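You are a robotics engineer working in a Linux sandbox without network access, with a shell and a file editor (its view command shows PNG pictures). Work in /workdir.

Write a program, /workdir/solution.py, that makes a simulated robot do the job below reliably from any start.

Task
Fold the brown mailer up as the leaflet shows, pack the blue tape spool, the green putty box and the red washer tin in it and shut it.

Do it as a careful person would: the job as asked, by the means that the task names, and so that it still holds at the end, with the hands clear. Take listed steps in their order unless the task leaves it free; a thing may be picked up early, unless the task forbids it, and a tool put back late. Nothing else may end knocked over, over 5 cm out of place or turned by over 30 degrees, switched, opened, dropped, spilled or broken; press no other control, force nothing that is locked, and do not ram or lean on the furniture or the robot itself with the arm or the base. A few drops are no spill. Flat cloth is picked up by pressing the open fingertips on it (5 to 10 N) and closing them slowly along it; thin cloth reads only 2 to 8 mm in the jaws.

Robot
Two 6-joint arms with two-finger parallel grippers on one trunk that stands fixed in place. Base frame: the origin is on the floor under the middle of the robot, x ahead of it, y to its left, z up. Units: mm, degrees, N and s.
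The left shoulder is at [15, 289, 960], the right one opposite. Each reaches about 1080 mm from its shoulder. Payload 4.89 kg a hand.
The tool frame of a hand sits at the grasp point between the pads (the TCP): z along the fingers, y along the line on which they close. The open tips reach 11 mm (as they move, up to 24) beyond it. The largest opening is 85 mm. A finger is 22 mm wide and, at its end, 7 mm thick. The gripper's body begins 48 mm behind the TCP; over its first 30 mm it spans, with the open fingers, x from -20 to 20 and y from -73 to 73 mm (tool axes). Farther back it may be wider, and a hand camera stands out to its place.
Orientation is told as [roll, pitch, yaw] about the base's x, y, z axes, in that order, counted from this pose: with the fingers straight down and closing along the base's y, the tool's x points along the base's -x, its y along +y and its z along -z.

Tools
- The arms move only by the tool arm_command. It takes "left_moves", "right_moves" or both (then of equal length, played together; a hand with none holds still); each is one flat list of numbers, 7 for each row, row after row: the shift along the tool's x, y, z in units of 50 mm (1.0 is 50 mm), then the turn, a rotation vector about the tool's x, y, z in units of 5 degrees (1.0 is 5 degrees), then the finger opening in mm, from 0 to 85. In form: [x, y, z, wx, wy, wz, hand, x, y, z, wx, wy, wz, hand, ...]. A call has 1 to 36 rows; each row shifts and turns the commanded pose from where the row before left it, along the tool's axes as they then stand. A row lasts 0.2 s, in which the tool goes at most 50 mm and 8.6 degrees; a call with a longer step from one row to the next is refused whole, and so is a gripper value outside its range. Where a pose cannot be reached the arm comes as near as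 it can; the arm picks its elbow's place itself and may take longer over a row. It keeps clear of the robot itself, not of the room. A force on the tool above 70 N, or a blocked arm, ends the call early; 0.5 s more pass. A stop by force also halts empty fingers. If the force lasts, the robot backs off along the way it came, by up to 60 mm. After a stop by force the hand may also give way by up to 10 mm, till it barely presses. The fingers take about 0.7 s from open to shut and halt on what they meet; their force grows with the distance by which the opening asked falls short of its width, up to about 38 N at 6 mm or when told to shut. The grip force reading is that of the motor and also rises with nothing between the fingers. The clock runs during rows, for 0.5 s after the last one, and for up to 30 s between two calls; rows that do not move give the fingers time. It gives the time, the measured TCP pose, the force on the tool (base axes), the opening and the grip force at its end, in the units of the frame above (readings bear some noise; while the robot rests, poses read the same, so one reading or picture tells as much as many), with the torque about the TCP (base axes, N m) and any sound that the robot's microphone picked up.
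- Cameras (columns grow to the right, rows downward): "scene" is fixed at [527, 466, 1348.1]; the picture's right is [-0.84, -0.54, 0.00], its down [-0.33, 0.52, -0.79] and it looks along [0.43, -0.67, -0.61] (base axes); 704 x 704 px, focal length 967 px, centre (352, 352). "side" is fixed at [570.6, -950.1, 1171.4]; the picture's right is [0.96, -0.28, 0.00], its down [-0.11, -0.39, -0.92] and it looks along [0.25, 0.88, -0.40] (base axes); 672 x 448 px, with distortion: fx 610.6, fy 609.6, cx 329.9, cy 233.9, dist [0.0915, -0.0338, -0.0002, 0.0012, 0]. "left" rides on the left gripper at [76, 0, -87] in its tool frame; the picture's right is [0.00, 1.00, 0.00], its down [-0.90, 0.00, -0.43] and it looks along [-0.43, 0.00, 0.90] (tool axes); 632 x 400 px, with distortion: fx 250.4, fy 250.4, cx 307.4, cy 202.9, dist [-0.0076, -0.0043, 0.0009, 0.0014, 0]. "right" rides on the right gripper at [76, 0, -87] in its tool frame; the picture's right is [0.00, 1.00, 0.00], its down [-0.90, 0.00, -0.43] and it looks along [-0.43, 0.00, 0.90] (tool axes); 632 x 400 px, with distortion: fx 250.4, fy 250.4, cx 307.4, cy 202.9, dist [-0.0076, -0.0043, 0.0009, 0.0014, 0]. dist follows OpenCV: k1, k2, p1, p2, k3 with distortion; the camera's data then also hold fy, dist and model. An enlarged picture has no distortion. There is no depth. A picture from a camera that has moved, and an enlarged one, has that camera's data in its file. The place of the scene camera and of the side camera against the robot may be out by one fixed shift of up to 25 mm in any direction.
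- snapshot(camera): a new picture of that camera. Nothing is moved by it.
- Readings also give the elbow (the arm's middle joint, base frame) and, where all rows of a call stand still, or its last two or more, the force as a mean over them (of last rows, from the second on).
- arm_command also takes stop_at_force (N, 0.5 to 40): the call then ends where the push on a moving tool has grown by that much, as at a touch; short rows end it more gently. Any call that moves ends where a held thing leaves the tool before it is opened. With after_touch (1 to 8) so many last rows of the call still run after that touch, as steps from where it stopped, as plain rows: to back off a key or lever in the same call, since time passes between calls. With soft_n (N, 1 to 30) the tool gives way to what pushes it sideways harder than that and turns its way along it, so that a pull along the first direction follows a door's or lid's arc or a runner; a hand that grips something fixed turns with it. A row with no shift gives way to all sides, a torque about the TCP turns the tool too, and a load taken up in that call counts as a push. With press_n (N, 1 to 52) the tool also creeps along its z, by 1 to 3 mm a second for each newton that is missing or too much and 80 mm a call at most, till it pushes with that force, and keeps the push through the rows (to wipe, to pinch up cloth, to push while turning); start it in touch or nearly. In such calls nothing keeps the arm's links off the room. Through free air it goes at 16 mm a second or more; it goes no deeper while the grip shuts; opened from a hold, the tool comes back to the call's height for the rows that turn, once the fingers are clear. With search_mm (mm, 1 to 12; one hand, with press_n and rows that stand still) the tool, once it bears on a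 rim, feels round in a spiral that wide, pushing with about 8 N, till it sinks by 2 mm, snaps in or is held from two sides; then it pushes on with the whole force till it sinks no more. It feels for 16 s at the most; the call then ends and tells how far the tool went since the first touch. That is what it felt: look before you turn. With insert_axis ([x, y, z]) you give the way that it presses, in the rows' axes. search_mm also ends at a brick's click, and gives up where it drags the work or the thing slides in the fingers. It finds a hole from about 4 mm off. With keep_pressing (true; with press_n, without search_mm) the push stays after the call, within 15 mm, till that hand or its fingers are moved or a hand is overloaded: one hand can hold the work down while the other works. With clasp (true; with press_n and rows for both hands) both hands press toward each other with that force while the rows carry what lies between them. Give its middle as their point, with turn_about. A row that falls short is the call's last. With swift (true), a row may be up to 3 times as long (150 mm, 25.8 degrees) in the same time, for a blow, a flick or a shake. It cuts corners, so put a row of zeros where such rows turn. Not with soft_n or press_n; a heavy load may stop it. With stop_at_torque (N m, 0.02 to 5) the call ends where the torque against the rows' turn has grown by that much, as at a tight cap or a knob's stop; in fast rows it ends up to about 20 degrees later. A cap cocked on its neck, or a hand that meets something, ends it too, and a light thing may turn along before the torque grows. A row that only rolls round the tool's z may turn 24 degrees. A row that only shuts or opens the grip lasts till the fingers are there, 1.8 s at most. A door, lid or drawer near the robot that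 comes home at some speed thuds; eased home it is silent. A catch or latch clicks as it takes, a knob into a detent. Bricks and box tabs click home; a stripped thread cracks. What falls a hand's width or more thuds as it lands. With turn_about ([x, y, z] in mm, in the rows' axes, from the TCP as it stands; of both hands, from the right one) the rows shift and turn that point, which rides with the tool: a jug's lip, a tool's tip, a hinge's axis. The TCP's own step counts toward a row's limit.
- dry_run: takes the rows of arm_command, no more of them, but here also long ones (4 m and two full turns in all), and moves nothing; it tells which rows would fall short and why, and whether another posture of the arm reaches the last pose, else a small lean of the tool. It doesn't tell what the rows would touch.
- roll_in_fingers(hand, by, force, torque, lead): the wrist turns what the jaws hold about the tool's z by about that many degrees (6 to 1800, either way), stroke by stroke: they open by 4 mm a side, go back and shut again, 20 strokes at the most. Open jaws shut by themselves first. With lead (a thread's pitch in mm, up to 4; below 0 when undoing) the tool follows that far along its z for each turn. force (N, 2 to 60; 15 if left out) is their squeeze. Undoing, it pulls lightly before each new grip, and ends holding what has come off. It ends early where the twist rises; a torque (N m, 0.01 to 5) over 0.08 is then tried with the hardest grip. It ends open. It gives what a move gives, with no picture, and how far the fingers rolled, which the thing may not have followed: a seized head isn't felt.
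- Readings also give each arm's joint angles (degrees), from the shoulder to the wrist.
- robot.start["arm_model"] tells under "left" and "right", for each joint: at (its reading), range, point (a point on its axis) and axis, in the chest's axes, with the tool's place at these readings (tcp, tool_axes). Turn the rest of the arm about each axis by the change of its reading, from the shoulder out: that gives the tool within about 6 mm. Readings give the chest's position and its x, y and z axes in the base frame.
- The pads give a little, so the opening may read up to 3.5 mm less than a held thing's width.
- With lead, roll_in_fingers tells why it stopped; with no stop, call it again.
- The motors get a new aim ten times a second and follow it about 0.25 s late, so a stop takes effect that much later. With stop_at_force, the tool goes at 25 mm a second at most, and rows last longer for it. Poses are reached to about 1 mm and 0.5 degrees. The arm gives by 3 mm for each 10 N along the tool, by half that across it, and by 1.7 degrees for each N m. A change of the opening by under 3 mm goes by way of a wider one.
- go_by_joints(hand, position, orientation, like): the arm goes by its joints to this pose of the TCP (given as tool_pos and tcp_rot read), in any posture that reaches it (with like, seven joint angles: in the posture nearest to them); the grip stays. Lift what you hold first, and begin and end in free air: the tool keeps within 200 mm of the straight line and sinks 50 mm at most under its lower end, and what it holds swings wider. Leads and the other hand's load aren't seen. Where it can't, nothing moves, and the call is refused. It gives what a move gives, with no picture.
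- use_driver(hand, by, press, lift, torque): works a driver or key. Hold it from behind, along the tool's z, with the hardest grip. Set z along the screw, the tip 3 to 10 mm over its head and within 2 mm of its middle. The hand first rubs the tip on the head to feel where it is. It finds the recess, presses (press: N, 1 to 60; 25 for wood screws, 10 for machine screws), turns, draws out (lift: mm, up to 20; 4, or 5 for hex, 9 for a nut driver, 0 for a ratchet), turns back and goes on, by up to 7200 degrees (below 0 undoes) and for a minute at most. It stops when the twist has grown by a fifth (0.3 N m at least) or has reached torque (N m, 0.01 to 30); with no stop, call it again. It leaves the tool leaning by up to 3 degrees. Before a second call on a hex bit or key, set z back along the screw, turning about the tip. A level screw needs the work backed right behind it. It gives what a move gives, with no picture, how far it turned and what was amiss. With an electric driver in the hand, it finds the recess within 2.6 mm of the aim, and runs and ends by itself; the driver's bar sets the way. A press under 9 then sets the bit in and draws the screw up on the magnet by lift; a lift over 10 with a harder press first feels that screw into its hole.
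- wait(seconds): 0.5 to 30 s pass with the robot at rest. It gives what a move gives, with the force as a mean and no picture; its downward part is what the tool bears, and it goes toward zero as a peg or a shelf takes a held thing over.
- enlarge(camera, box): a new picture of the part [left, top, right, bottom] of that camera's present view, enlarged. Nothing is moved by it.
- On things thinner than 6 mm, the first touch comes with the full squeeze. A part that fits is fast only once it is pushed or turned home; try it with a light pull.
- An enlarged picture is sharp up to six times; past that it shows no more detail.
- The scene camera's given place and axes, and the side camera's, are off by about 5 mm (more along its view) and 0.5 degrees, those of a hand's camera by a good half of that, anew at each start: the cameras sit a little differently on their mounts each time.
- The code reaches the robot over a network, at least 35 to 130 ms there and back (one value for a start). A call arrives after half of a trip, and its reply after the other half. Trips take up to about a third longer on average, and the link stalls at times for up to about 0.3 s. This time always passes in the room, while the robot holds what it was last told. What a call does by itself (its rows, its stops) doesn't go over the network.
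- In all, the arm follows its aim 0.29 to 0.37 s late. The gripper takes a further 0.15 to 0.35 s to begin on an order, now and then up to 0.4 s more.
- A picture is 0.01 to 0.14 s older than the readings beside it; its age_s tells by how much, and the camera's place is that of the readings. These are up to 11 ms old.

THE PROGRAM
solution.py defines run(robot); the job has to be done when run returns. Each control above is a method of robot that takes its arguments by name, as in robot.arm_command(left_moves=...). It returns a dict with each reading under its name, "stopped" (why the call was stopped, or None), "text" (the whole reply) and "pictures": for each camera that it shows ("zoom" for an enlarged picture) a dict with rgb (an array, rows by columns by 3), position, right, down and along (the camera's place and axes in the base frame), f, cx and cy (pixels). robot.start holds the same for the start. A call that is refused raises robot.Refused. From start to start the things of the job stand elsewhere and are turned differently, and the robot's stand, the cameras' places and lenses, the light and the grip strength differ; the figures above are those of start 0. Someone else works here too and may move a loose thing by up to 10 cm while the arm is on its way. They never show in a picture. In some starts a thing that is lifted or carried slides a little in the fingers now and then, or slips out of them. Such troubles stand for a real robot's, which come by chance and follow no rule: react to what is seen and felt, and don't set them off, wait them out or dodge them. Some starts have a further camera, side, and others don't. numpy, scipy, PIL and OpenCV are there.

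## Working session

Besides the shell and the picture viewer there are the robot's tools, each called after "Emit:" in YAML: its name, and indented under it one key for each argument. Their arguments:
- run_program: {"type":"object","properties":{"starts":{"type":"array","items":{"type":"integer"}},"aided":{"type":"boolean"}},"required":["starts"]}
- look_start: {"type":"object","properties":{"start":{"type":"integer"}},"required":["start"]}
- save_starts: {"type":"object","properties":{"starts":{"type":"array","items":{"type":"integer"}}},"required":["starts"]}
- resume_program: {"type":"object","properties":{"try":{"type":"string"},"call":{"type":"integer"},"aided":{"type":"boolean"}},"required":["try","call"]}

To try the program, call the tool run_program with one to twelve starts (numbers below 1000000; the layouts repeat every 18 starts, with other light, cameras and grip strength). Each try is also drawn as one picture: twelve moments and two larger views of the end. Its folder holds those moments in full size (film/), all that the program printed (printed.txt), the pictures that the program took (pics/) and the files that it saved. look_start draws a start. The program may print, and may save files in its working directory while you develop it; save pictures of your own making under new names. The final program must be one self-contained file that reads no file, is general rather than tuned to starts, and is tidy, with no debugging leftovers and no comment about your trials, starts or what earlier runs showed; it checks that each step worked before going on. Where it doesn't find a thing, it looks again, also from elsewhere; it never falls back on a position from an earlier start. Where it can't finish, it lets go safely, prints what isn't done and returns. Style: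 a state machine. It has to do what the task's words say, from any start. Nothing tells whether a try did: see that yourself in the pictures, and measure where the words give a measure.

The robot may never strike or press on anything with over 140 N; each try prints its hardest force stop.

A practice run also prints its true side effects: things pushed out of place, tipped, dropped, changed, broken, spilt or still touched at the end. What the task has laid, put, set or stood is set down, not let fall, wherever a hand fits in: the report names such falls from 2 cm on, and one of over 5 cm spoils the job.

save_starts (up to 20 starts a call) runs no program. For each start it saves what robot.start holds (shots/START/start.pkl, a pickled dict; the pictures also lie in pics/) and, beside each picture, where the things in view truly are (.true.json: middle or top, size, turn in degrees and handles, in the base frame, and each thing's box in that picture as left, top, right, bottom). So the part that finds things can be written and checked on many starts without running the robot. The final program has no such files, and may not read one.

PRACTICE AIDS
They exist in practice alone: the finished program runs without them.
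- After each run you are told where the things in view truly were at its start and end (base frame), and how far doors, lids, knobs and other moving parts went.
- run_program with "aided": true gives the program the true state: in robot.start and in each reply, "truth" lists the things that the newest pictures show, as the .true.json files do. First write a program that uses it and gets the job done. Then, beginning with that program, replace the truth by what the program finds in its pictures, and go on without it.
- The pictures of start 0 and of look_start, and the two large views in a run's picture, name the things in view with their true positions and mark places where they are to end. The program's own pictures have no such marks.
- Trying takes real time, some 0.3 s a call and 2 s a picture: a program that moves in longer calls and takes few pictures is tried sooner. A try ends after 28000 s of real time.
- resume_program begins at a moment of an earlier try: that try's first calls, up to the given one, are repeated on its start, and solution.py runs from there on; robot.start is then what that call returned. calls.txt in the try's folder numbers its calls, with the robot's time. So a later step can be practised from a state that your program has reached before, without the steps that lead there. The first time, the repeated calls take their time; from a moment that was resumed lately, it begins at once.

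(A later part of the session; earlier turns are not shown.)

```bash
cd /workdir && cat src/1_geometry.py src/2_vision.py
```

```text
"""Fold the brown mailer, pack the spool, the putty and the tin in it, and shut it.

Units are mm, degrees and N. The mailer's own frame lies on the table under the middle of
its floor: x runs toward the lid, y to the left, z up. A side is +1 (left) or -1 (right).
"""
import re
from collections import Counter, namedtuple

import cv2
import numpy as np
from scipy.ndimage import map_coordinates
from scipy.optimize import brentq, least_squares
from scipy.spatial.transform import Rotation

LEFT, RIGHT = 1, -1
HAND = {LEFT: "left", RIGHT: "right"}


class Trouble(Exception):
    """A step did not go as it should."""


# ---------------------------------------------------------------- geometry

X, Y, Z = np.eye(3)
DOWN = np.diag([-1.0, 1.0, -1.0])


def vec(*values):
    return np.array(values, float)


def unit(v):
    return v / np.linalg.norm(v)


def cos(angle):
    return np.cos(np.radians(angle))


def sin(angle):
    return np.sin(np.radians(angle))


def wrap(angle, period=360):
    return (angle + period / 2) % period - period / 2


def bearing(v):
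    return np.degrees(np.arctan2(v[1], v[0]))


def turn(axis, angle):
    return cv2.Rodrigues(np.radians(angle) * axis)[0]


def axes(z, x):
    """Tool axes with the fingers along z and the camera as near toward x as can be."""
    z = unit(z)
    x = unit(x - z * (x @ z))
    return np.c_[x, np.cross(z, x), z]


def sweep(start, end, step=7.5):
    return np.linspace(start, end, int(abs(end - start) / step) + 2)


class Pose(namedtuple("Pose", "p R w")):
    """Place and axes of a tool, and the opening of its jaws."""

    def back(self, distance):
        return self._replace(p=self.p - distance * self.R[:, 2])

    def shift(self, x=0, y=0, z=0):
        return self._replace(p=self.p + vec(x, y, z))

    def jaws(self, opening):
        return self._replace(w=opening)


class Frame(namedtuple("Frame", "p R")):
    """A rigid motion; frame * frame and frame * pose compose."""

    def __mul__(self, other):
        return other._replace(p=self.point(other.p), R=self.R @ other.R)

    def point(self, points):
        return points @ self.R.T + self.p

    def local(self, points):
        return (points - self.p) @ self.R


def hinged(pivot, axis, angle):
    R = turn(axis, angle)
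    return Frame(pivot - R @ pivot, R)


def tip_length(opening):
    """How far the fingertips stand beyond the tool's origin."""
    return 24.2 - 60 * (1 - np.sqrt(1 - ((opening / 2 - 5) / 60) ** 2))


def tips_at(point, R, opening=0):
    return Pose(point - tip_length(opening) * R[:, 2], R, opening)


# ---------------------------------------------------------------- the mailer's shape

THICKNESS = 3
Panel = namedtuple("Panel", "parent pivot axis corners")


def strip(x0, x1, y0, y1):
    return [(x0, y0), (x1, y0), (x1, y1), (x0, y1)]


def make_panels():
    """The blank's panels as they lie flat; side panels are keyed (name, side)."""
    flap = [(216.3, 77.5), (250, 77.5), (262, 72), (268, 60)]
    ear = [(57.5, 90), (109.5, 90), (108.5, 116), (94, 140), (60, 140), (57.5, 137)]
    wing = [(114, 82.4), (115, 92), (125, 108), (140, 122), (158, 131), (194, 131), (210, 82.4)]
    inner = [(-51.3, 158.3), (51.3, 158.3), (48, 214), (37, 217), (-37, 217), (-48, 214)]
    panels = {
        "floor": Panel(None, None, None, strip(-54, 54, -93.4, 93.4)),
        "front": Panel("floor", -54 * X, Y, strip(-111.5, -54, -90, 90)),
        "back": Panel("floor", 54 * X, -Y, strip(54, 111.3, -90, 90)),
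        "lid": Panel("back", 111.3 * X, -Y, strip(111.3, 216.3, -82.4, 82.4)),
        "flap": Panel("lid", 216.3 * X, -Y, flap + [(x, -y) for x, y in flap[::-1]]),
    }
    for side in HAND:
        for name, parent, crease, corners in (
                ("front ear", "front", 90, [(-x, y) for x, y in ear]),
                ("back ear", "back", 90, ear),
                ("outer", "floor", 93.4, strip(-55, 55, 93.4, 151.4)),
                ("rim", ("outer", side), 151.4, strip(-51.3, 51.3, 151.4, 158.3)),
                ("inner", ("rim", side), 158.3, inner),
                ("wing", "lid", 82.4, wing)):
            panels[name, side] = Panel(parent, side * crease * Y, side * X,
                                       [(x, side * y) for x, y in corners])
    return panels


def outline_samples(corners, spacing=6):
    """Points along a panel's outline on both of its faces, and the outline's direction."""
    points, directions = [], []
    for a, b in zip(corners, corners[1:] + corners[:1]):
        a, b = vec(*a, 0), vec(*b, 0)
        for share in np.linspace(0, 1, int(np.linalg.norm(b - a) / spacing) + 2)[:-1]:
            points.append(a + share * (b - a))
            directions.append(unit(b - a))
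    return np.array([np.array(points) + face * THICKNESS / 2 * Z for face in (-1, 1)]), np.array(directions)


PANELS = make_panels()
SAMPLES = {name: outline_samples(panel.corners) for name, panel in PANELS.items()}
PANEL_ENDS = np.cumsum([len(directions) for _, directions in SAMPLES.values()])[:-1]


def mailer_frame(model):
    return Frame(vec(model["x"], model["y"], model["table"]), turn(Z, model["yaw"]))


def mailer_outline(model):
    """All outline points (face, point, xyz) and their directions, folded as the model says."""
    frames = {"floor": mailer_frame(model) * Frame(THICKNESS / 2 * Z, np.eye(3))}
    for name, panel in PANELS.items():
        if panel.parent:
            frames[name] = frames[panel.parent] * hinged(panel.pivot, panel.axis, model[name])
    points = [frames[name].point(SAMPLES[name][0]) for name in PANELS]
    directions = [SAMPLES[name][1] @ frames[name].R.T for name in PANELS]
    return np.concatenate(points, axis=1), np.concatenate(directions)


def flat_model(table):
    """What is known of the scene: the mailer's place, its fold angles, the cameras' mounting errors."""
    model = {"x": 0.0, "y": 0.0, "yaw": 0.0, "table": table}
    model.update({name: 0.0 for name in PANELS})
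    model.update({("mount", side, i): 0.0 for side in HAND for i in range(6)})
    return model


# ---------------------------------------------------------------- vision

class View:
    """A picture of a hand camera, with its colours measured against the bare table's."""

    def __init__(self, picture, side, model, white=None):
        self.side = side
        self.position = np.array(picture["position"], float)
        self.axes = np.array([picture[axis] for axis in ("right", "down", "along")], float).T
        self.focal = vec(picture["f"], picture.get("fy", picture["f"]))
        self.centre = vec(picture["cx"], picture["cy"]) - 0.5
        self.dist = np.array(picture.get("dist", np.zeros(5)), float)
        rgb = cv2.GaussianBlur(picture["rgb"].astype(np.float32), (0, 0), 0.7) + 6
        self.light = rgb.max(axis=2)
        self.white = self.table_colour(np.log(rgb), model) if white is None else white
        red, green, blue = np.moveaxis(np.log(rgb) - self.white, 2, 0)
        self.warmth = (red - blue) / 0.44
        self.brown = np.clip(self.warmth, 0, 1) * (red - green < 0.55)
        self.vote = (2 * self.brown - 1) * (self.light > 60)
        self.tint = {"red": red - np.maximum(green, blue),
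                     "green": green - np.maximum(red, blue),
                     "blue": blue - np.maximum(red, green)}

    def table_colour(self, logs, model):
        """The commonest of the cool colours in the middle of the work top."""
        spots = ground_grid((660, 1000), (-400, 250), 6, model["table"])
        colours = np.stack([self.sample(logs[..., i], self.project(spots, model)) for i in range(3)], -1)
        colours = colours[colours.max(axis=-1) > np.log(70)]
        warmth = colours[:, 0] - colours[:, 2]
        return np.median(colours[abs(warmth - np.percentile(warmth, 25)) < 0.06], axis=0)

    def frame(self, model):
        error = vec(*(model["mount", self.side, i] for i in range(6)))
        return Frame(self.position, self.axes) * Frame(error[:3], turn(error[3:], 1))

    def project(self, points, model):
        local = self.frame(model).local(points)
        x, y = np.moveaxis(np.clip(local[..., :2] / np.maximum(local[..., 2:], 1), -1.8, 1.8), -1, 0)
        k1, k2, p1, p2, k3 = self.dist
        r = x * x + y * y
        gain = 1 + r * (k1 + r * (k2 + r * k3))
        bent = [x * gain + 2 * p1 * x * y + p2 * (r + 2 * x * x),
                y * gain + 2 * p2 * x * y + p1 * (r + 2 * y * y)]
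        return np.stack(bent, -1) * self.focal + self.centre

    def ground(self, pixel, height, model):
        """Roughly where the ray through a pixel comes down to a height."""
        frame = self.frame(model)
        ray = frame.R @ vec(*(pixel - self.centre) / self.focal, 1)
        return frame.p + ray * (height - frame.p[2]) / min(ray[2], -1e-3)

    @staticmethod
    def sample(image, pixels):
        return map_coordinates(image, [pixels[..., 1], pixels[..., 0]], order=1)

    def silhouette(self, pixels):
        mask = np.zeros(self.light.shape, np.uint8)
        for panel in np.split(pixels, PANEL_ENDS, axis=1):
            cv2.fillConvexPoly(mask, cv2.convexHull(np.int32(panel.reshape(-1, 2) * 16)), 1, shift=4)
        return mask

    def edge_matches(self, model, reach):
        """For the points on the mailer's silhouette: face, index, normal, and where the brown really ends."""
        points, directions = mailer_outline(model)
        pixels = self.project(points, model)
        mask = self.silhouette(pixels).astype(np.float32)
        normals = (self.project(points[0] + directions, model) - pixels[0]) @ vec((0, 1), (-1, 0))
        normals /= np.linalg.norm(normals, axis=1, keepdims=True) + 1e-9
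        normals *= np.where(self.sample(mask, pixels.mean(axis=0) + 3 * normals) < 0.5, 1, -1)[:, None]
        face = np.argmax((pixels * normals).sum(axis=2), axis=0)
        start = pixels[face, np.arange(len(face))]
        steps = np.arange(-reach - 2, reach + 2.1, 0.5)
        probes = start[:, None] + steps[:, None] * normals[:, None]
        seen = (self.sample(self.light, probes) > 1).all(axis=1)
        clean = ((self.sample(mask, probes) > 0.5) == (steps < 0))[:, abs(steps) > 1.2].all(axis=1)
        index = np.flatnonzero(seen & clean)
        brown = self.sample(self.brown, probes[index])
        last = np.clip(np.argmax(np.cumsum(brown - 0.5, axis=1), axis=1), 4, len(steps) - 6)
        window = probes[index[:, None], last[:, None] + np.arange(-4, 6)]
        warmth, light = self.sample(self.warmth, window), self.sample(self.light, window)
        inside, outside = warmth[:, :2].mean(axis=1), warmth[:, -2:].mean(axis=1)
        good = (inside > 0.7) & (inside < 1.8) & (outside < 0.4) & (light[:, -1] > 0.45 * light[:, 0])
        share = np.clip((warmth - outside[:, None]) / np.maximum(inside - outside, 0.1)[:, None], 0, 1)
        found = window[:, 0] + (0.5 * share.sum(axis=1) - 0.25)[:, None] * normals[index]
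        return face[index][good], index[good], normals[index][good], found[good], len(index)


def ground_grid(x_range, y_range, spacing, height):
    x, y = np.meshgrid(np.arange(*x_range, spacing), np.arange(*y_range, spacing))
    return np.stack([x, y, np.full(x.shape, height)], -1).astype(float)


def search_blank(views, model, spacing=5):
    """The best place and turn for the flat blank anywhere in the views."""
    grid = ground_grid((300, 1300), (-800, 600), spacing, model["table"] + THICKNESS)
    votes = np.mean([view.sample(view.vote, view.project(grid, model)) for view in views], axis=0)
    half = 310 // spacing
    results = []
    for yaw in range(-180, 180, 5):
        shape = np.zeros((2 * half + 1, 2 * half + 1), np.float32)
        for panel in PANELS.values():
            corners = np.array(panel.corners) @ turn(Z, yaw)[:2, :2].T / spacing + half
            cv2.fillPoly(shape, [np.int32(corners * 16)], 1, shift=4)
        template = 2 * shape - cv2.dilate(shape, np.ones((11, 11)))
        scores = cv2.filter2D(votes.astype(np.float32), -1, template, borderType=cv2.BORDER_CONSTANT)
        _, score, _, (column, row) = cv2.minMaxLoc(scores)
        results.append((score, yaw, *grid[row, column, :2]))
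    _, yaw, x, y = max(results)
    return {**model, "x": x, "y": y, "yaw": yaw}


def rough_fit(views, model, spread):
    """Varies one value after the other so that the silhouette covers the most brown."""
    def score(trial):
        points = mailer_outline(trial)[0]
        covered = sum((view.vote * view.silhouette(view.project(points, trial))).sum() for view in views)
        return covered - 20 * sum(((trial[key] - model[key]) / spread[key]) ** 2 for key in spread)

    best = model
    for width in (2, 1, 0.5):
        for key in spread:
            trials = [{**best, key: best[key] + k * width * spread[key]} for k in np.linspace(-1, 1, 7)]
            best = max(trials, key=score)
    return best


def fine_fit(views, prior, model, spread):
    """Draws the silhouette onto the edges of the brown; gives the model and the share of edge that agrees."""
    keys = list(spread)
    sigma = vec(*spread.values())
    for reach in (8, 6, 4, 3, 3):
        matches = [view.edge_matches(model, reach) for view in views]

        def misses(trial):
            points = mailer_outline(trial)[0]
            return np.concatenate([((found - view.project(points[face, index], trial)) * normals).sum(axis=1)
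                                   for view, (face, index, normals, found, _) in zip(views, matches)])

        miss = misses(model)
        slopes = np.array([(miss - misses({**model, key: model[key] + 0.05})) / 0.05 for key in keys]).T * sigma
        gone = vec(*(model[key] - prior[key] for key in keys)) / sigma
        step = np.zeros(len(keys))
        for _ in range(6):
            weighted = slopes.T / (1 + ((miss - slopes @ step) / (reach / 4)) ** 2) ** 2 / 4
            step = np.linalg.solve(weighted @ slopes + np.eye(len(keys)), weighted @ miss - gone)
        model = {**model, **{key: model[key] + change for key, change in zip(keys, step * sigma)}}
    return model, np.sum(abs(miss - slopes @ step) < 1.5) / max(sum(match[-1] for match in matches), 50)


def fit_mailer(views, model, spread):
    return fine_fit(views, model, rough_fit(views, model, spread), spread)


Thing = namedtuple("Thing", "name colour tint pale_rim size slot aside")
Sighting = namedtuple("Sighting", "misfit p yaw size")

THINGS = (Thing("blue tape spool", "blue", 0.25, True, (52, 52, 16), (21, 17), 29),
          Thing("green putty box", "green", 0.18, False, (85, 30, 18), (3, -28), -28),
          Thing("red washer tin", "red", 0.5, False, (46, 46, 16), (-18, 1), 0))
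RING = np.array([(cos(a), sin(a)) for a in range(0, 360, 15)])


def resting_shapes(thing):
    """The ways a thing can show: how unusual that is, its size as it lies, and points that span its colour."""
    length, width, height = thing.size
    if length == width:
        flat = np.array([(*rim * width / 2, z) for z in (-height / 2, height / 2) for rim in RING])
    else:
        flat = np.array([(x, y, z) for z in (-height, height) for x in (-length, length) for y in (-width, width)]) / 2
    shapes = [(0, thing.size, flat), (0.3, (length, height, width), flat[:, [0, 2, 1]])]
    if thing.pale_rim:
        shapes.append((0, thing.size, flat[flat[:, 2] > 0]))
    return shapes


def sightings(view, thing, model):
    """Patches of the thing's colour that have its size and shape, the best first."""
    mask = np.uint8((view.tint[thing.colour] > thing.tint) & (view.light > 30))
    mask = cv2.morphologyEx(mask, cv2.MORPH_CLOSE, np.ones((3, 3)))
    found = []
    for contour in cv2.findContours(mask, cv2.RETR_EXTERNAL, cv2.CHAIN_APPROX_NONE)[0]:
        pixels = contour[:, 0].astype(float)
        guess = view.ground(pixels.mean(axis=0), model["table"] + 10, model)
        scale = np.linalg.norm(guess - view.position) / view.focal[0]
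        if not (30 < np.ptp(pixels, axis=0).max() * scale < 140 and scale < 3):
            continue
        extent = (pixels @ RING.T).max(axis=0) + 0.3
        for oddness, size, shape in resting_shapes(thing):
            def misses(values):
                place = Frame(vec(*values[:2], model["table"] + size[2] / 2), turn(Z, values[2]))
                miss = (view.project(place.point(shape), model) @ RING.T).max(axis=0) - extent
                return (miss - np.clip(miss.mean(), -0.8, 0.8)) * scale

            best = min((least_squares(misses, [*guess[:2], yaw], max_nfev=15) for yaw in (5, 65, 125)),
                       key=lambda result: result.cost)
            misfit = np.sqrt(np.mean(best.fun ** 2)) / (1.5 + scale) + oddness
            if misfit < 1:
                found.append(Sighting(misfit, vec(*best.x[:2], model["table"]), best.x[2], size))
    return sorted(found, key=lambda sighting: sighting.misfit)
```

```bash
cd /workdir && grep -n "^==" runs/044_start32/log.txt | tail -42 | cut -c1-80 | tr '\n' ';'; cat runs/044_start32/printed.txt | tail -5; cat dev/build.py
```

```text
274:== put_in call 242 t 486.9 T 696,-167,721 y0 t0 bw87 fw85;285:== pack call 252 t 511.1 T 696,-167,721 y0 t0 bw87 fw85;293:== pick call 258 t 519.9 T 696,-167,721 y0 t0 bw87 fw85;304:== put_in call 267 t 531.1 T 696,-167,721 y0 t0 bw87 fw85;309:== pack call 271 t 539.3 T 696,-167,721 y0 t0 bw87 fw85;317:== pick call 277 t 546.2 T 696,-167,721 y0 t0 bw87 fw85;327:== put_in call 286 t 558.2 T 705,-163,721 y-4 t0 bw87 fw85;334:== pack call 292 t 572.3 T 705,-163,721 y-4 t0 bw87 fw85;341:== tidy call 298 t 579.3 T 705,-163,721 y-4 t0 bw87 fw85;348:== pack call 304 t 590.1 T 706,-186,721 y-4 t0 bw87 fw85;355:== tidy call 310 t 598.5 T 706,-186,721 y-4 t0 bw87 fw85;362:== pack call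 316 t 610.3 T 709,-189,721 y-4 t0 bw87 fw85;370:== tidy call 322 t 617.3 T 709,-189,721 y-4 t0 bw87 fw85;377:== pack call 328 t 631.7 T 710,-188,721 y-4 t0 bw87 fw85;384:== tidy call 334 t 641.6 T 710,-188,721 y-4 t0 bw87 fw85;391:== pack call 340 t 654.9 T 711,-186,721 y-4 t0 bw87 fw85;398:== tidy call 346 t 664.1 T 711,-186,721 y-4 t0 bw87 fw85;405:== pack call 352 t 676.0 T 711,-186,721 y-4 t0 bw87 fw85;412:== pick call 358 t 685.1 T 711,-186,721 y-4 t0 bw87 fw85;418:== pack call 361 t 687.1 T 711,-186,721 y-4 t0 bw87 fw85;425:== pick call 367 t 697.5 T 711,-186,721 y-4 t0 bw87 fw85;431:== pack call 370 t 699.4 T 711,-186,721 y-4 t0 bw87 fw85;438:== pick call 376 t 707.7 T 711,-186,721 y-4 t0 bw87 fw85;444:== pack call 379 t 710.5 T 711,-186,721 y-4 t0 bw87 fw85;451:== pick call 385 t 719.7 T 711,-186,721 y-4 t0 bw87 fw85;457:== pack call 388 t 721.6 T 711,-186,721 y-4 t0 bw87 fw85;464:== pick call 394 t 729.8 T 711,-186,721 y-4 t0 bw87 fw85;470:== pack call 397 t 732.6 T 711,-186,721 y-4 t0 bw87 fw85;477:== pick call 403 t 741.6 T 711,-186,721 y-4 t0 bw87 fw85;483:== pack call 406 t 743.7 T 711,-186,721 y-4 t0 bw87 fw85;490:== pick call 412 t 752.1 T 711,-186,721 y-4 t0 bw87 fw85;496:== pack call 415 t 754.9 T 711,-186,721 y-4 t0 bw87 fw85;503:== pick call 421 t 764.1 T 711,-186,721 y-4 t0 bw87 fw85;509:== pack call 424 t 766.0 T 711,-186,721 y-4 t0 bw87 fw85;516:== pick call 430 t 773.4 T 711,-186,721 y-4 t0 bw87 fw85;522:== pack call 433 t 775.6 T 711,-186,721 y-4 t0 bw87 fw85;529:== pick call 439 t 785.2 T 711,-186,721 y-4 t0 bw87 fw85;535:== pack call 442 t 787.3 T 711,-186,721 y-4 t0 bw87 fw85;542:== pick call 448 t 796.6 T 711,-186,721 y-4 t0 bw87 fw85;548:== pack call 451 t 798.6 T 711,-186,721 y-4 t0 bw87 fw85;555:== pick call 457 t 807.9 T 711,-186,721 y-4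 t0 bw87 fw85;561:== end 460 810.7 T 711,-186,721 y-4 t0 bw87 fw85 edge 570.1 table 719.808696;Not done: the step 'pack' and all after it, so the mailer is not shut. Packed: ['blue tape spool', 'green putty box'].
"""build.py [final] [stop=STATE] [resume=runs/x/state_NNN.pkl] [start=STATE] [halt=0] [extra=file]"""
import sys,glob,base64,re
a=dict(x.split('=') if '=' in x else (x,1) for x in sys.argv[1:])
src=''.join(open(f).read() for f in sorted(glob.glob('/workdir/src/*.py')))
if 'final' not in a:
    states=sorted(set(re.findall(r'def (\w+)\(self\):',src))&set(re.findall(r'"(\w+)"',src)))
    states=[s for s in states if s not in('frame','width')]
    r='pickle.loads(base64.b64decode(%r))'%base64.b64encode(open(glob.glob(a['resume'])[0],'rb').read()) if 'resume' in a else 'None'
    if 'extra' in a: src+='\n'+open(a['extra']).read()
    src+='\nimport pickle, base64\nSTATES=%r\nSTOP=%r\nSTART=%r\nHALT=%s\nRESUME=%s\n'%(states,a.get('stop'),a.get('start'),a.get('halt','1'),r)+open('/workdir/dev/harness.py').read()
compile(src,'solution.py','exec'); open('/workdir/solution.py','w').write(src)
```

```bash
cd /workdir && sed -n 262,420p runs/044_start32/log.txt | cut -c1-170; cat dev/harness.py
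```

```text
 see 233 r blue 0.13 [777.4 155.1] -1 true [777.0, 155.0, 728.0] 142.0 0
 see 233 r green 0.38 [ 846.8 -414.2] 182 true [845.0, -414.0, 729.0] -177.0 0
== pick call 233 t 475.7 T 696,-167,721 y0 t0 bw87 fw85
  . 234 l[762,160,979] F[0,0,0] w85.4 r[684,-462,960] F[0,0,0] w85.2 T 696,-167,721 y0 t0 bw87 fw85
 see 236 l blue 0.16 [777.  155.9] 180 0.28 [778.4 155.5] 92 true [777.0, 155.0, 728.0] 142.0 0
 see 236 r green 0.33 [ 847.1 -412.7] 183 true [845.0, -414.0, 729.0] -177.0 0
 see 236 l red 0.20 [929.   38.9] 72 0.60 [917.6  45.8] 62 ODD true [927.0, 39.0, 728.0] -141.0 0
  . 238 l[757,161,796] F[0,0,1] w85.4 T 696,-167,721 y0 t0 bw87 fw85
 see 239 l blue 0.11 [776.1 156.3] 3 0.98 [783.2 153.9] 2 true [777.0, 155.0, 728.0] 142.0 0
  . 240 l[762,162,778] F[0,0,0] w66.4 T 696,-167,721 y0 t0 bw87 fw85
  . 241 l[772,159,745] F[0,0,0] w66.4 T 696,-167,721 y0 t0 bw87 fw85
  . 242 l[774,158,773] F[1,0,0] w52.0 g42 T 696,-167,721 y0 t0 bw87 fw85
== put_in call 242 t 486.9 T 696,-167,721 y0 t0 bw87 fw85
  . 243 l[719,50,772] F[0,0,0] w52.0 g42 T 696,-167,721 y0 t0 bw87 fw85
  . 244 l[715,-147,816] F[0,0,0] w52.0 g42 T 696,-167,721 y0 t0 bw87 fw85
  . 245 l[713,-151,774] F[0,0,1] w52.0 g43 T 696,-167,721 y0 t0 bw87 fw85
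  . 246 l[713,-150,748] F[0,1,1] w52.0 g43 T 696,-167,721 y0 t0 bw87 fw85 ! stopped in row 16 (left hand): the force on the tool changed by as muc
  . 247 l[713,-151,772] F[0,0,-1] w59.5 T 696,-167,721 y0 t0 bw87 fw85
  . 248 l[708,-196,778] F[0,0,0] w0.0 g35 T 696,-167,721 y0 t0 bw87 fw85
  . 249 l[710,-198,752] F[0,0,1] w0.0 g35 T 696,-167,721 y0 t0 bw87 fw85
  . 250 l[710,-159,753] F[1,0,0] w0.0 g34 T 696,-167,721 y0 t0 bw87 fw85
  . 251 l[710,-167,754] F[0,0,0] w0.0 g34 T 696,-167,721 y0 t0 bw87 fw85
  . 252 l[670,-167,952] F[0,0,0] w0.0 g34 T 696,-167,721 y0 t0 bw87 fw85
== pack call 252 t 511.1 T 696,-167,721 y0 t0 bw87 fw85
 items ('blue', [25, 44, 11], 0) ('green', [151, -246, 9], 0) ('red', [228, 208, 8], 0)
  . 253 l[686,49,963] F[1,1,0] w84.9 r[683,-384,961] F[0,0,0] w85.2 T 696,-167,721 y0 t0 bw87 fw85
 fit 255 lr q0.78 x=696.5 y=-166.2 yaw=-0.6 front=85.6 back=86.6 lid=0.9 err [ 0.5  0.8 -0.6]
  . 256 r[721,-166,961] F[-1,1,1] w85.2 T 696,-167,721 y0 t0 bw87 fw85
  . 258 r[686,-380,960] F[0,0,0] w85.2 T 696,-167,721 y0 t0 bw87 fw85
 see 258 r blue 0.75 [ 726.3 -122.9] 21 0.86 [ 725.5 -123.5] 291 true [722.0, -123.0, 731.0] 163.0 0
 see 258 r green 0.40 [ 846.7 -414.7] 3 true [845.0, -414.0, 729.0] -177.0 0
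== pick call 258 t 519.9 T 696,-167,721 y0 t0 bw87 fw85
  . 259 l[693,127,959] F[0,0,-1] w84.9 r[834,-415,977] F[0,0,-1] w85.2 T 696,-167,721 y0 t0 bw87 fw85
 see 261 r blue 0.20 [ 723.  -119.6] 9 true [722.0, -123.0, 731.0] 163.0 0
 see 261 r green 0.20 [ 846.2 -413.6] 184 true [845.0, -414.0, 729.0] -177.0 0
 see 261 r red 0.38 [928.7  40.2] 127 true [927.0, 39.0, 728.0] -141.0 0
 see 261 l red 0.23 [929.3  39.2] -1 0.68 [914.8  43.5] 70 ODD true [927.0, 39.0, 728.0] -141.0 0
  . 263 r[828,-416,798] F[0,0,1] w85.2 T 696,-167,721 y0 t0 bw87 fw85
 see 264 r green 0.26 [ 846.8 -413. ] 3 true [845.0, -414.0, 729.0] -177.0 0
  . 265 r[831,-412,784] F[0,0,1] w44.2 T 696,-167,721 y0 t0 bw87 fw85
  . 266 r[844,-413,749] F[0,-1,0] w44.2 T 696,-167,721 y0 t0 bw87 fw85
  . 267 r[843,-414,778] F[0,1,0] w30.0 g43 T 696,-167,721 y0 t0 bw87 fw85
== put_in call 267 t 531.1 T 696,-167,721 y0 t0 bw87 fw85
  . 268 r[693,-381,779] F[1,0,-1] w30.0 g42 T 696,-167,721 y0 t0 bw87 fw85
  . 269 r[693,-233,822] F[0,0,0] w0.0 g34 T 696,-167,721 y0 t0 bw87 fw85 ! stopped in row 12 (right hand): the held thing left the tool; the comm
  . 270 r[693,-195,825] F[-1,0,1] w0.0 g35 T 696,-167,721 y0 t0 bw87 fw85
  . 271 r[692,-194,1013] F[1,0,0] w85.1 T 696,-167,721 y0 t0 bw87 fw85
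== pack call 271 t 539.3 T 696,-167,721 y0 t0 bw87 fw85
 items ('blue', [25, 43, 11], 0) ('green', [0, -146, 9], 0) ('red', [228, 208, 8], 0)
  . 272 l[688,49,962] F[1,-1,-1] w84.9 r[682,-380,960] F[1,-1,0] w85.1 T 696,-167,721 y0 t0 bw87 fw85
 fit 274 lr q0.76 x=696.5 y=-166.3 yaw=-0.6 front=85.7 back=86.6 lid=0.8 err [ 0.5  0.7 -0.6]
  . 275 r[722,-166,961] F[0,1,0] w85.1 T 696,-167,721 y0 t0 bw87 fw85
  . 277 r[685,-382,963] F[0,1,0] w85.1 T 696,-167,721 y0 t0 bw87 fw85
 see 277 r blue 0.70 [ 725.8 -122.4] 173 0.78 [ 725. -123.] 247 true [722.0, -123.0, 731.0] 163.0 0
 see 277 r green 0.47 [ 696.1 -311.8] -1 0.72 [ 695.4 -308.5] 180 ODD true [695.0, -312.0, 729.0] 180.0 0
== pick call 277 t 546.2 T 696,-167,721 y0 t0 bw87 fw85
  . 278 l[688,130,962] F[0,1,0] w84.9 r[684,-313,979] F[0,1,0] w85.1 T 696,-167,721 y0 t0 bw87 fw85
 see 280 r blue 0.22 [ 723.9 -119.2] 122 0.57 [ 726.4 -114.9] -1 0.63 [ 719.6 -127.1] 148 ODD true [722.0, -123.0, 731.0] 163.0 0
 see 280 r green 0.26 [ 695.7 -311.4] 181 true [695.0, -312.0, 729.0] 180.0 0
 see 280 l red 0.23 [929.7  38.8] 1 0.70 [915.2  43.3] 66 ODD true [927.0, 39.0, 728.0] -141.0 0
  . 282 r[675,-312,797] F[0,0,1] w85.1 T 696,-167,721 y0 t0 bw87 fw85
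 see 283 r green 0.24 [ 696.7 -311.3] 180 true [695.0, -312.0, 729.0] 180.0 0
  . 284 r[680,-311,785] F[-1,0,-1] w44.1 T 705,-163,721 y-4 t0 bw87 fw85
  . 285 r[691,-312,752] F[0,0,0] w43.6 T 705,-163,721 y-4 t0 bw87 fw85
  . 286 r[689,-312,780] F[1,0,-1] w30.1 g43 T 705,-163,721 y-4 t0 bw87 fw85
== put_in call 286 t 558.2 T 705,-163,721 y-4 t0 bw87 fw85
  . 287 r[689,-382,781] F[0,1,0] w30.1 g43 T 705,-163,721 y-4 t0 bw87 fw85
  . 288 r[691,-194,824] F[-1,0,0] w30.1 g43 T 705,-163,721 y-4 t0 bw87 fw85
  . 289 r[696,-195,780] F[0,0,0] w30.1 g43 T 705,-163,721 y-4 t0 bw87 fw85
  . 290 r[696,-195,771] F[1,0,0] w30.1 g43 T 705,-163,721 y-4 t0 bw87 fw85 ! stopped in row 7 (right hand): the force on the tool changed by as muc
  . 291 r[697,-194,796] F[0,-1,-1] w36.9 T 705,-163,721 y-4 t0 bw87 fw85
  . 292 r[656,-193,998] F[0,0,0] w36.9 T 705,-163,721 y-4 t0 bw87 fw85
== pack call 292 t 572.3 T 705,-163,721 y-4 t0 bw87 fw85
 items ('blue', [31, -56, 11], 0) ('green', [7, -18, 19], 37) ('red', [228, 208, 8], 0)
  . 293 l[690,48,962] F[0,0,-1] w84.9 r[685,-383,963] F[0,0,0] w85.1 T 705,-163,721 y-4 t0 bw87 fw85
 fit 295 lr q0.75 x=705.2 y=-162.3 yaw=-3.6 front=86.0 back=86.8 lid=0.5 err [0.2 0.7 0.4]
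  . 296 r[732,-166,956] F[0,0,-1] w85.1 T 705,-163,721 y-4 t0 bw87 fw85
  . 298 r[680,-372,962] F[0,0,0] w85.1 T 705,-163,721 y-4 t0 bw87 fw85
 see 298 r green 0.23 [ 704.  -184.2] 184 true [703.0, -184.0, 739.0] -176.0 37
== tidy call 298 t 579.3 T 705,-163,721 y-4 t0 bw87 fw85
  . 299 r[670,-179,917] F[-1,0,0] w0.1 g34 T 705,-163,721 y-4 t0 bw87 fw85
  . 300 r[711,-184,792] F[-1,0,0] w0.1 g35 T 705,-163,721 y-4 t0 bw87 fw85
  . 301 r[712,-182,778] F[0,0,0] w0.1 g35 T 705,-163,721 y-4 t0 bw87 fw85 ! stopped in row 6 (right hand): the force on the tool changed by as muc
  . 302 r[712,-182,778] F[0,1,2] w0.1 g35 T 705,-163,721 y-4 t0 bw87 fw85
  . 303 r[711,-214,780] F[-1,3,9] w0.1 g34 T 706,-186,721 y-4 t0 bw87 fw85
  . 304 r[671,-216,974] F[0,0,0] w0.1 g34 T 706,-186,721 y-4 t0 bw87 fw85
== pack call 304 t 590.1 T 706,-186,721 y-4 t0 bw87 fw85
 items ('blue', [29, -83, 11], 0) ('green', [2, -46, 19], 35) ('red', [209, 215, 8], 0)
  . 305 l[710,53,961] F[-1,0,-1] w84.9 r[681,-374,960] F[0,0,0] w85.3 T 706,-186,721 y-4 t0 bw87 fw85
 fit 307 lr q0.75 x=706.5 y=-184.2 yaw=-4.4 front=86.3 back=86.8 lid=0.1 err [ 0.5  1.8 -0.4]
  . 308 r[734,-187,958] F[0,0,0] w85.3 T 706,-186,721 y-4 t0 bw87 fw85
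  . 310 r[683,-397,963] F[-1,-1,0] w85.3 T 706,-186,721 y-4 t0 bw87 fw85
 see 310 r green 0.26 [ 705.4 -207.4] 5 true [704.0, -208.0, 739.0] -174.0 35
== tidy call 310 t 598.5 T 706,-186,721 y-4 t0 bw87 fw85
  . 311 r[675,-203,917] F[0,1,-1] w0.1 g34 T 706,-186,721 y-4 t0 bw87 fw85
  . 312 r[714,-204,789] F[0,0,1] w0.1 g34 T 706,-186,721 y-4 t0 bw87 fw85
  . 313 r[713,-207,779] F[1,0,0] w0.1 g34 T 706,-186,721 y-4 t0 bw87 fw85 ! stopped in row 6 (right hand): the force on the tool changed by as muc
  . 314 r[713,-208,779] F[0,0,3] w0.1 g34 T 706,-186,721 y-4 t0 bw87 fw85
  . 315 r[712,-242,779] F[-1,0,1] w0.1 g34 T 709,-189,721 y-4 t0 bw87 fw85
  . 316 r[672,-241,978] F[-1,0,0] w0.1 g34 T 709,-189,721 y-4 t0 bw87 fw85
== pack call 316 t 610.3 T 709,-189,721 y-4 t0 bw87 fw85
 items ('blue', [29, -64, 11], 0) ('green', [1, -27, 12], 0) ('red', [203, 239, 8], 0)
  . 317 l[714,33,961] F[-1,-1,0] w84.9 r[680,-400,963] F[0,0,0] w84.9 T 709,-189,721 y-4 t0 bw87 fw85
 fit 319 lr q0.76 x=709.5 y=-188.1 yaw=-4.1 front=85.8 back=86.9 lid=0.3 err [ 0.5  0.9 -0.1]
  . 320 r[734,-189,959] F[0,1,0] w84.9 T 709,-189,721 y-4 t0 bw87 fw85
  . 322 r[687,-398,961] F[0,0,0] w84.9 T 709,-189,721 y-4 t0 bw87 fw85
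 see 322 r blue 0.29 [ 732.3 -248.7] 75 0.42 [ 733.1 -249.7] 135 true [731.0, -250.0, 731.0] 168.0 0
 see 322 r green 0.26 [ 706.3 -210.7] 12 true [705.0, -211.0, 732.0] -168.0 0
== tidy call 322 t 617.3 T 709,-189,721 y-4 t0 bw87 fw85
  . 323 r[702,-241,915] F[1,0,0] w0.0 g34 T 709,-189,721 y-4 t0 bw87 fw85
  . 324 r[740,-249,787] F[0,-1,0] w0.0 g35 T 709,-189,721 y-4 t0 bw87 fw85
  . 325 r[739,-247,765] F[-2,0,1] w0.0 g33 T 709,-189,721 y-4 t0 bw87 fw85 ! stopped in row 10 (right hand): the force on the tool changed by as mu
  . 326 r[739,-247,765] F[0,3,4] w0.0 g33 T 709,-189,721 y-4 t0 bw87 fw85
  . 327 r[740,-142,765] F[0,1,0] w0.0 g35 T 710,-188,721 y-4 t0 bw87 fw85
  . 328 r[700,-140,964] F[0,0,0] w0.0 g34 T 710,-188,721 y-4 t0 bw87 fw85
== pack call 328 t 631.7 T 710,-188,721 y-4 t0 bw87 fw85
 items ('blue', [27, -27, 11], 0) ('green', [-14, 8, 12], 0) ('red', [201, 242, 8], 0)
  . 329 l[714,27,962] F[1,0,0] w84.9 r[683,-397,961] F[0,0,0] w85.1 T 710,-188,721 y-4 t0 bw87 fw85
 fit 331 lr q0.78 x=710.5 y=-187.0 yaw=-4.3 front=85.6 back=86.6 lid=-0.0 err [ 0.5  1.  -0.3]
  . 332 r[738,-194,957] F[1,-1,0] w85.1 T 710,-188,721 y-4 t0 bw87 fw85
  . 334 r[684,-396,961] F[0,0,-1] w85.1 T 710,-188,721 y-4 t0 bw87 fw85
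 see 334 r blue 0.22 [ 734.2 -215.4] 15 0.23 [ 734.8 -215.7] 121 true [734.0, -217.0, 731.0] 167.0 0
== tidy call 334 t 641.6 T 710,-188,721 y-4 t0 bw87 fw85
  . 335 r[699,-208,916] F[1,1,-1] w0.1 g32 T 710,-188,721 y-4 t0 bw87 fw85
  . 336 r[740,-213,787] F[1,1,0] w0.1 g31 T 710,-188,721 y-4 t0 bw87 fw85
  . 337 r[740,-213,765] F[0,0,1] w0.1 g31 T 710,-188,721 y-4 t0 bw87 fw85 ! stopped in row 11 (right hand): the force on the tool changed by as mu
  . 338 r[740,-213,765] F[0,-1,4] w0.1 g33 T 710,-188,721 y-4 t0 bw87 fw85
  . 339 r[741,-140,762] F[0,1,2] w0.1 g32 T 711,-186,721 y-4 t0 bw87 fw85
  . 340 r[697,-141,964] F[-1,-1,0] w0.1 g32 T 711,-186,721 y-4 t0 bw87 fw85
== pack call 340 t 654.9 T 711,-186,721 y-4 t0 bw87 fw85
 items ('blue', [26, 10, 11], 0) ('green', [-21, 16, 12], 0) ('red', [199, 242, 8], 0)
  . 341 l[716,28,961] F[0,1,-1] w84.9 r[684,-399,962] F[0,0,1] w85.1 T 711,-186,721 y-4 t0 bw87 fw85
 fit 343 lr q0.78 x=712.0 y=-184.9 yaw=-4.0 front=85.7 back=86.7 lid=-0.1 err [ 1.   1.1 -0. ]
  . 344 r[739,-185,961] F[0,0,-1] w85.1 T 711,-186,721 y-4 t0 bw87 fw85
  . 346 r[685,-397,960] F[0,0,0] w85.1 T 711,-186,721 y-4 t0 bw87 fw85
 see 346 r blue 0.18 [ 738.6 -178.6] 78 0.22 [ 738.  -178.6] 76 true [737.0, -179.0, 731.0] 166.0 0
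== tidy call 346 t 664.1 T 711,-186,721 y-4 t0 bw87 fw85
  . 347 r[705,-175,915] F[0,-1,-1] w0.1 g32 T 711,-186,721 y-4 t0 bw87 fw85
  . 348 r[746,-177,785] F[0,0,0] w0.1 g32 T 711,-186,721 y-4 t0 bw87 fw85
  . 349 r[744,-179,765] F[0,0,0] w0.1 g32 T 711,-186,721 y-4 t0 bw87 fw85 ! stopped in row 9 (right hand): the force on the tool changed by as muc
  . 350 r[743,-179,765] F[2,0,2] w0.1 g33 T 711,-186,721 y-4 t0 bw87 fw85
  . 351 r[740,-142,765] F[0,-1,3] w0.1 g33 T 711,-186,721 y-4 t0 bw87 fw85
  . 352 r[703,-141,963] F[0,0,-1] w0.1 g32 T 711,-186,721 y-4 t0 bw87 fw85
== pack call 352 t 676.0 T 711,-186,721 y-4 t0 bw87 fw85
 items ('blue', [24, 28, 11], 0) ('green', [-24, 16, 12], 0) ('red', [199, 238, 8], 0)
  . 353 l[717,31,961] F[0,0,0] w84.9 r[685,-396,959] F[0,0,1] w85.2 T 711,-186,721 y-4 t0 bw87 fw85
 fit 355 lr q0.76 x=712.0 y=-184.7 yaw=-4.1 front=85.6 back=86.7 lid=-0.1 err [ 1.   1.3 -0.1]
  . 356 r[742,-190,965] F[0,-1,1] w85.2 T 711,-186,721 y-4 t0 bw87 fw85
  . 358 r[682,-397,958] F[0,0,1] w85.2 T 711,-186,721 y-4 t0 bw87 fw85
 see 358 r blue 0.72 [ 741.6 -160.5] 63 0.80 [ 741.  -160.7] 3 true [738.0, -159.0, 731.0] 168.0 0
== pick call 358 t 685.1 T 711,-186,721 y-4 t0 bw87 fw85
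  . 359 l[810,134,978] F[0,0,0] w84.9 r[677,-478,957] F[0,0,0] w85.2 T 711,-186,721 y-4 t0 bw87 fw85
 see 361 l blue 0.52 [ 739.2 -161.5] 118 true [738.0, -159.0, 731.0] 168.0 0
 see 361 r blue 0.19 [ 740.1 -155.2] 7 true [738.0, -159.0, 731.0] 168.0 0
 see 361 r green 0.47 [ 691.2 -160.3] 64 true [689.0, -167.0, 732.0] -115.0 0
 see 361 l red 0.17 [929.1  39.2] 12 0.80 [920.  45.] 61 ODD true [927.0, 39.0, 728.0] -141.0 0
== pack call 361 t 687.1 T 711,-186,721 y-4 t0 bw87 fw85
 items ('blue', [24, 28, 11], 0) ('green', [-24, 16, 12], 0) ('red', [198, 239, 8], 0)
  . 362 l[720,30,961] F[0,0,1] w84.9 r[688,-399,961] F[0,-1,0] w85.2 T 711,-186,721 y-4 t0 bw87 fw85


# ================= development harness
import pickle, base64, traceback, time
_log = open('log.txt', 'a')
def log(*a): _log.write(' '.join(str(x) for x in a) + '\n'); _log.flush()
np.set_printoptions(precision=1, suppress=True, linewidth=200)
def short(k): return k if isinstance(k, str) else ('l' if k[1] > 0 else 'r') + ''.join(w[0] for w in k[0].split())
class Proxy:
    def __init__(s, r, n): s.r = r; s.Refused = r.Refused; s.start = r.start; s.n = n; s.T = {}; s.t = 0; s.take(r.start)
    def take(s, o):
        s.t = o.get('t', s.t)
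        if 'truth' in o: s.now = {t['name'].replace('brown mailer ', ''): t for t in o['truth']}; s.T.update(s.now)
    def __getattr__(s, name):
        def call(**kw):
            o = getattr(s.r, name)(**kw); s.n += 1; s.take(o)
            if name in ('arm_command', 'wait'):
                extra = [l for l in o['text'].split('\n') if 'heard' in l or 'short by' in l] + ([o['stopped'][:70]] if o['stopped'] else [])
                hs = [h for h in HAND.values() if h + '_moves' in kw] or list(HAND.values())
                log('  .', s.n, *[f"{h[0]}{np.int32(np.round(o[h + '_tool_pos'])).tolist()} F{np.int32(np.round(o[h + '_ft_force'])).tolist()} w{o[h + '_width']}{' g%.0f' % o[h + '_grasp_force'] if o[h + '_grasp_force'] > 8 else ''}".replace(', ', ',') for h in hs], s.brief(), *(['!'] + extra if extra else []))
            return o
        return call
    def brief(s):
        if 'brown mailer' not in s.T: return ''
        m = s.T['brown mailer']
        return 'T %d,%d,%d y%d t%d ' % (*m['centre'], wrap(m['yaw'] + 90), m['tilt']) + ' '.join(''.join(w[0] for w in n.split()) + '%.0f' % t['now'] for n, t in sorted(s.T.items()) if abs(t.get('now', 0)) >= 3 and not (n[:4] in ('left', 'righ') and abs(t['now'] - 90) < 4))
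_fit = fit_mailer
def fit_mailer(views, model, spread):
    m, q = _fit(views, model, spread); R = JOB.robot; e = ''
    if 'brown mailer' in R.T:
        t = R.T['brown mailer']; e = 'err ' + str(vec(m['x'] - t['centre'][0], m['y'] - t['centre'][1], wrap(m['yaw'] - t['yaw'] - 90)))
    log(' fit', R.n, ''.join(HAND[v.side][0] for v in views), 'q%.2f' % q, ' '.join('%s=%.1f' % (short(k), m[k]) for k in spread), e)
    pickle.dump((model, spread, m, JOB.white, len(views), R.T), open('fit_%03d.pkl' % R.n, 'wb'))
    return m, q
_sight = sightings
def sightings(view, thing, model):
    f = _sight(view, thing, model); R = JOB.robot; t = R.T.get(thing.name)
    if f: log(' see', R.n, HAND[view.side][0], thing.colour, *['%.2f %s %.0f%s' % (x.misfit, x.p[:2], x.yaw, '' if x.size == thing.size else ' ODD') for x in f], *(['true', t['centre'], t['yaw'], t['tilt']] if t else []))
    return f
def wrap_state(name):
    f = getattr(Job, name)
    def g(self):
        R = self.robot
        log('==', name, 'call', R.n, 't', R.t, R.brief())
        d = {k: v for k, v in self.__dict__.items() if k not in ('robot', 'arms')}
        d['places'] = {k: tuple(v) for k, v in d['places'].items()}; d['waiting'] = [t.name for t in d.get('waiting',[])]; d['strays'] = []
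        pickle.dump((name, R.n, d, {k: tuple(v) for k, v in self.arms.aim.items()}, self.arms.clicks), open('state_%03d.pkl' % R.n, 'wb'))
        if name in ('pack', 'done') and R.T: log(' items', *[(t.colour, np.int32(np.round(self.frame.local(vec(*R.T[t.name]['centre'])))).tolist(), R.T[t.name]['tilt']) for t in THINGS if t.name in R.T])
        if name == STOP: raise SystemExit
        try: return f(self)
        except Trouble as e:
            log('TROUBLE', name, e)
            if HALT: raise SystemExit
            raise
    setattr(Job, name, g)
for _n in STATES: 
    if hasattr(Job, _n): wrap_state(_n)
_init = Job.__init__; _run = run
def _job_init(self, robot):
    global JOB
    _init(self, robot); JOB = self
    if RESUME:
        name, n, d, aim, clicks = RESUME; self.__dict__.update(d); self.arms.aim = {k: Pose(*v) for k, v in aim.items()}; self.arms.clicks = clicks
        self.places = {k: Sighting(*v) for k, v in d['places'].items()}
        self.waiting = [t for t in THINGS if t.name in d.get('waiting', [])]
        self.survey = lambda: (self.__dict__.pop('survey'), START or name)[1]
Job.__init__ = _job_init
def run(robot):
    try: _run(Proxy(robot, RESUME[1] if RESUME else 0))
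    except SystemExit: pass
    except Exception: log(traceback.format_exc())
    log('== end', JOB.robot.n, JOB.robot.t, JOB.robot.brief(), 'edge', JOB.edge, 'table', JOB.model['table'], 'mounts', vec(*(JOB.model['mount', s, i] for s in HAND for i in range(6))))
```

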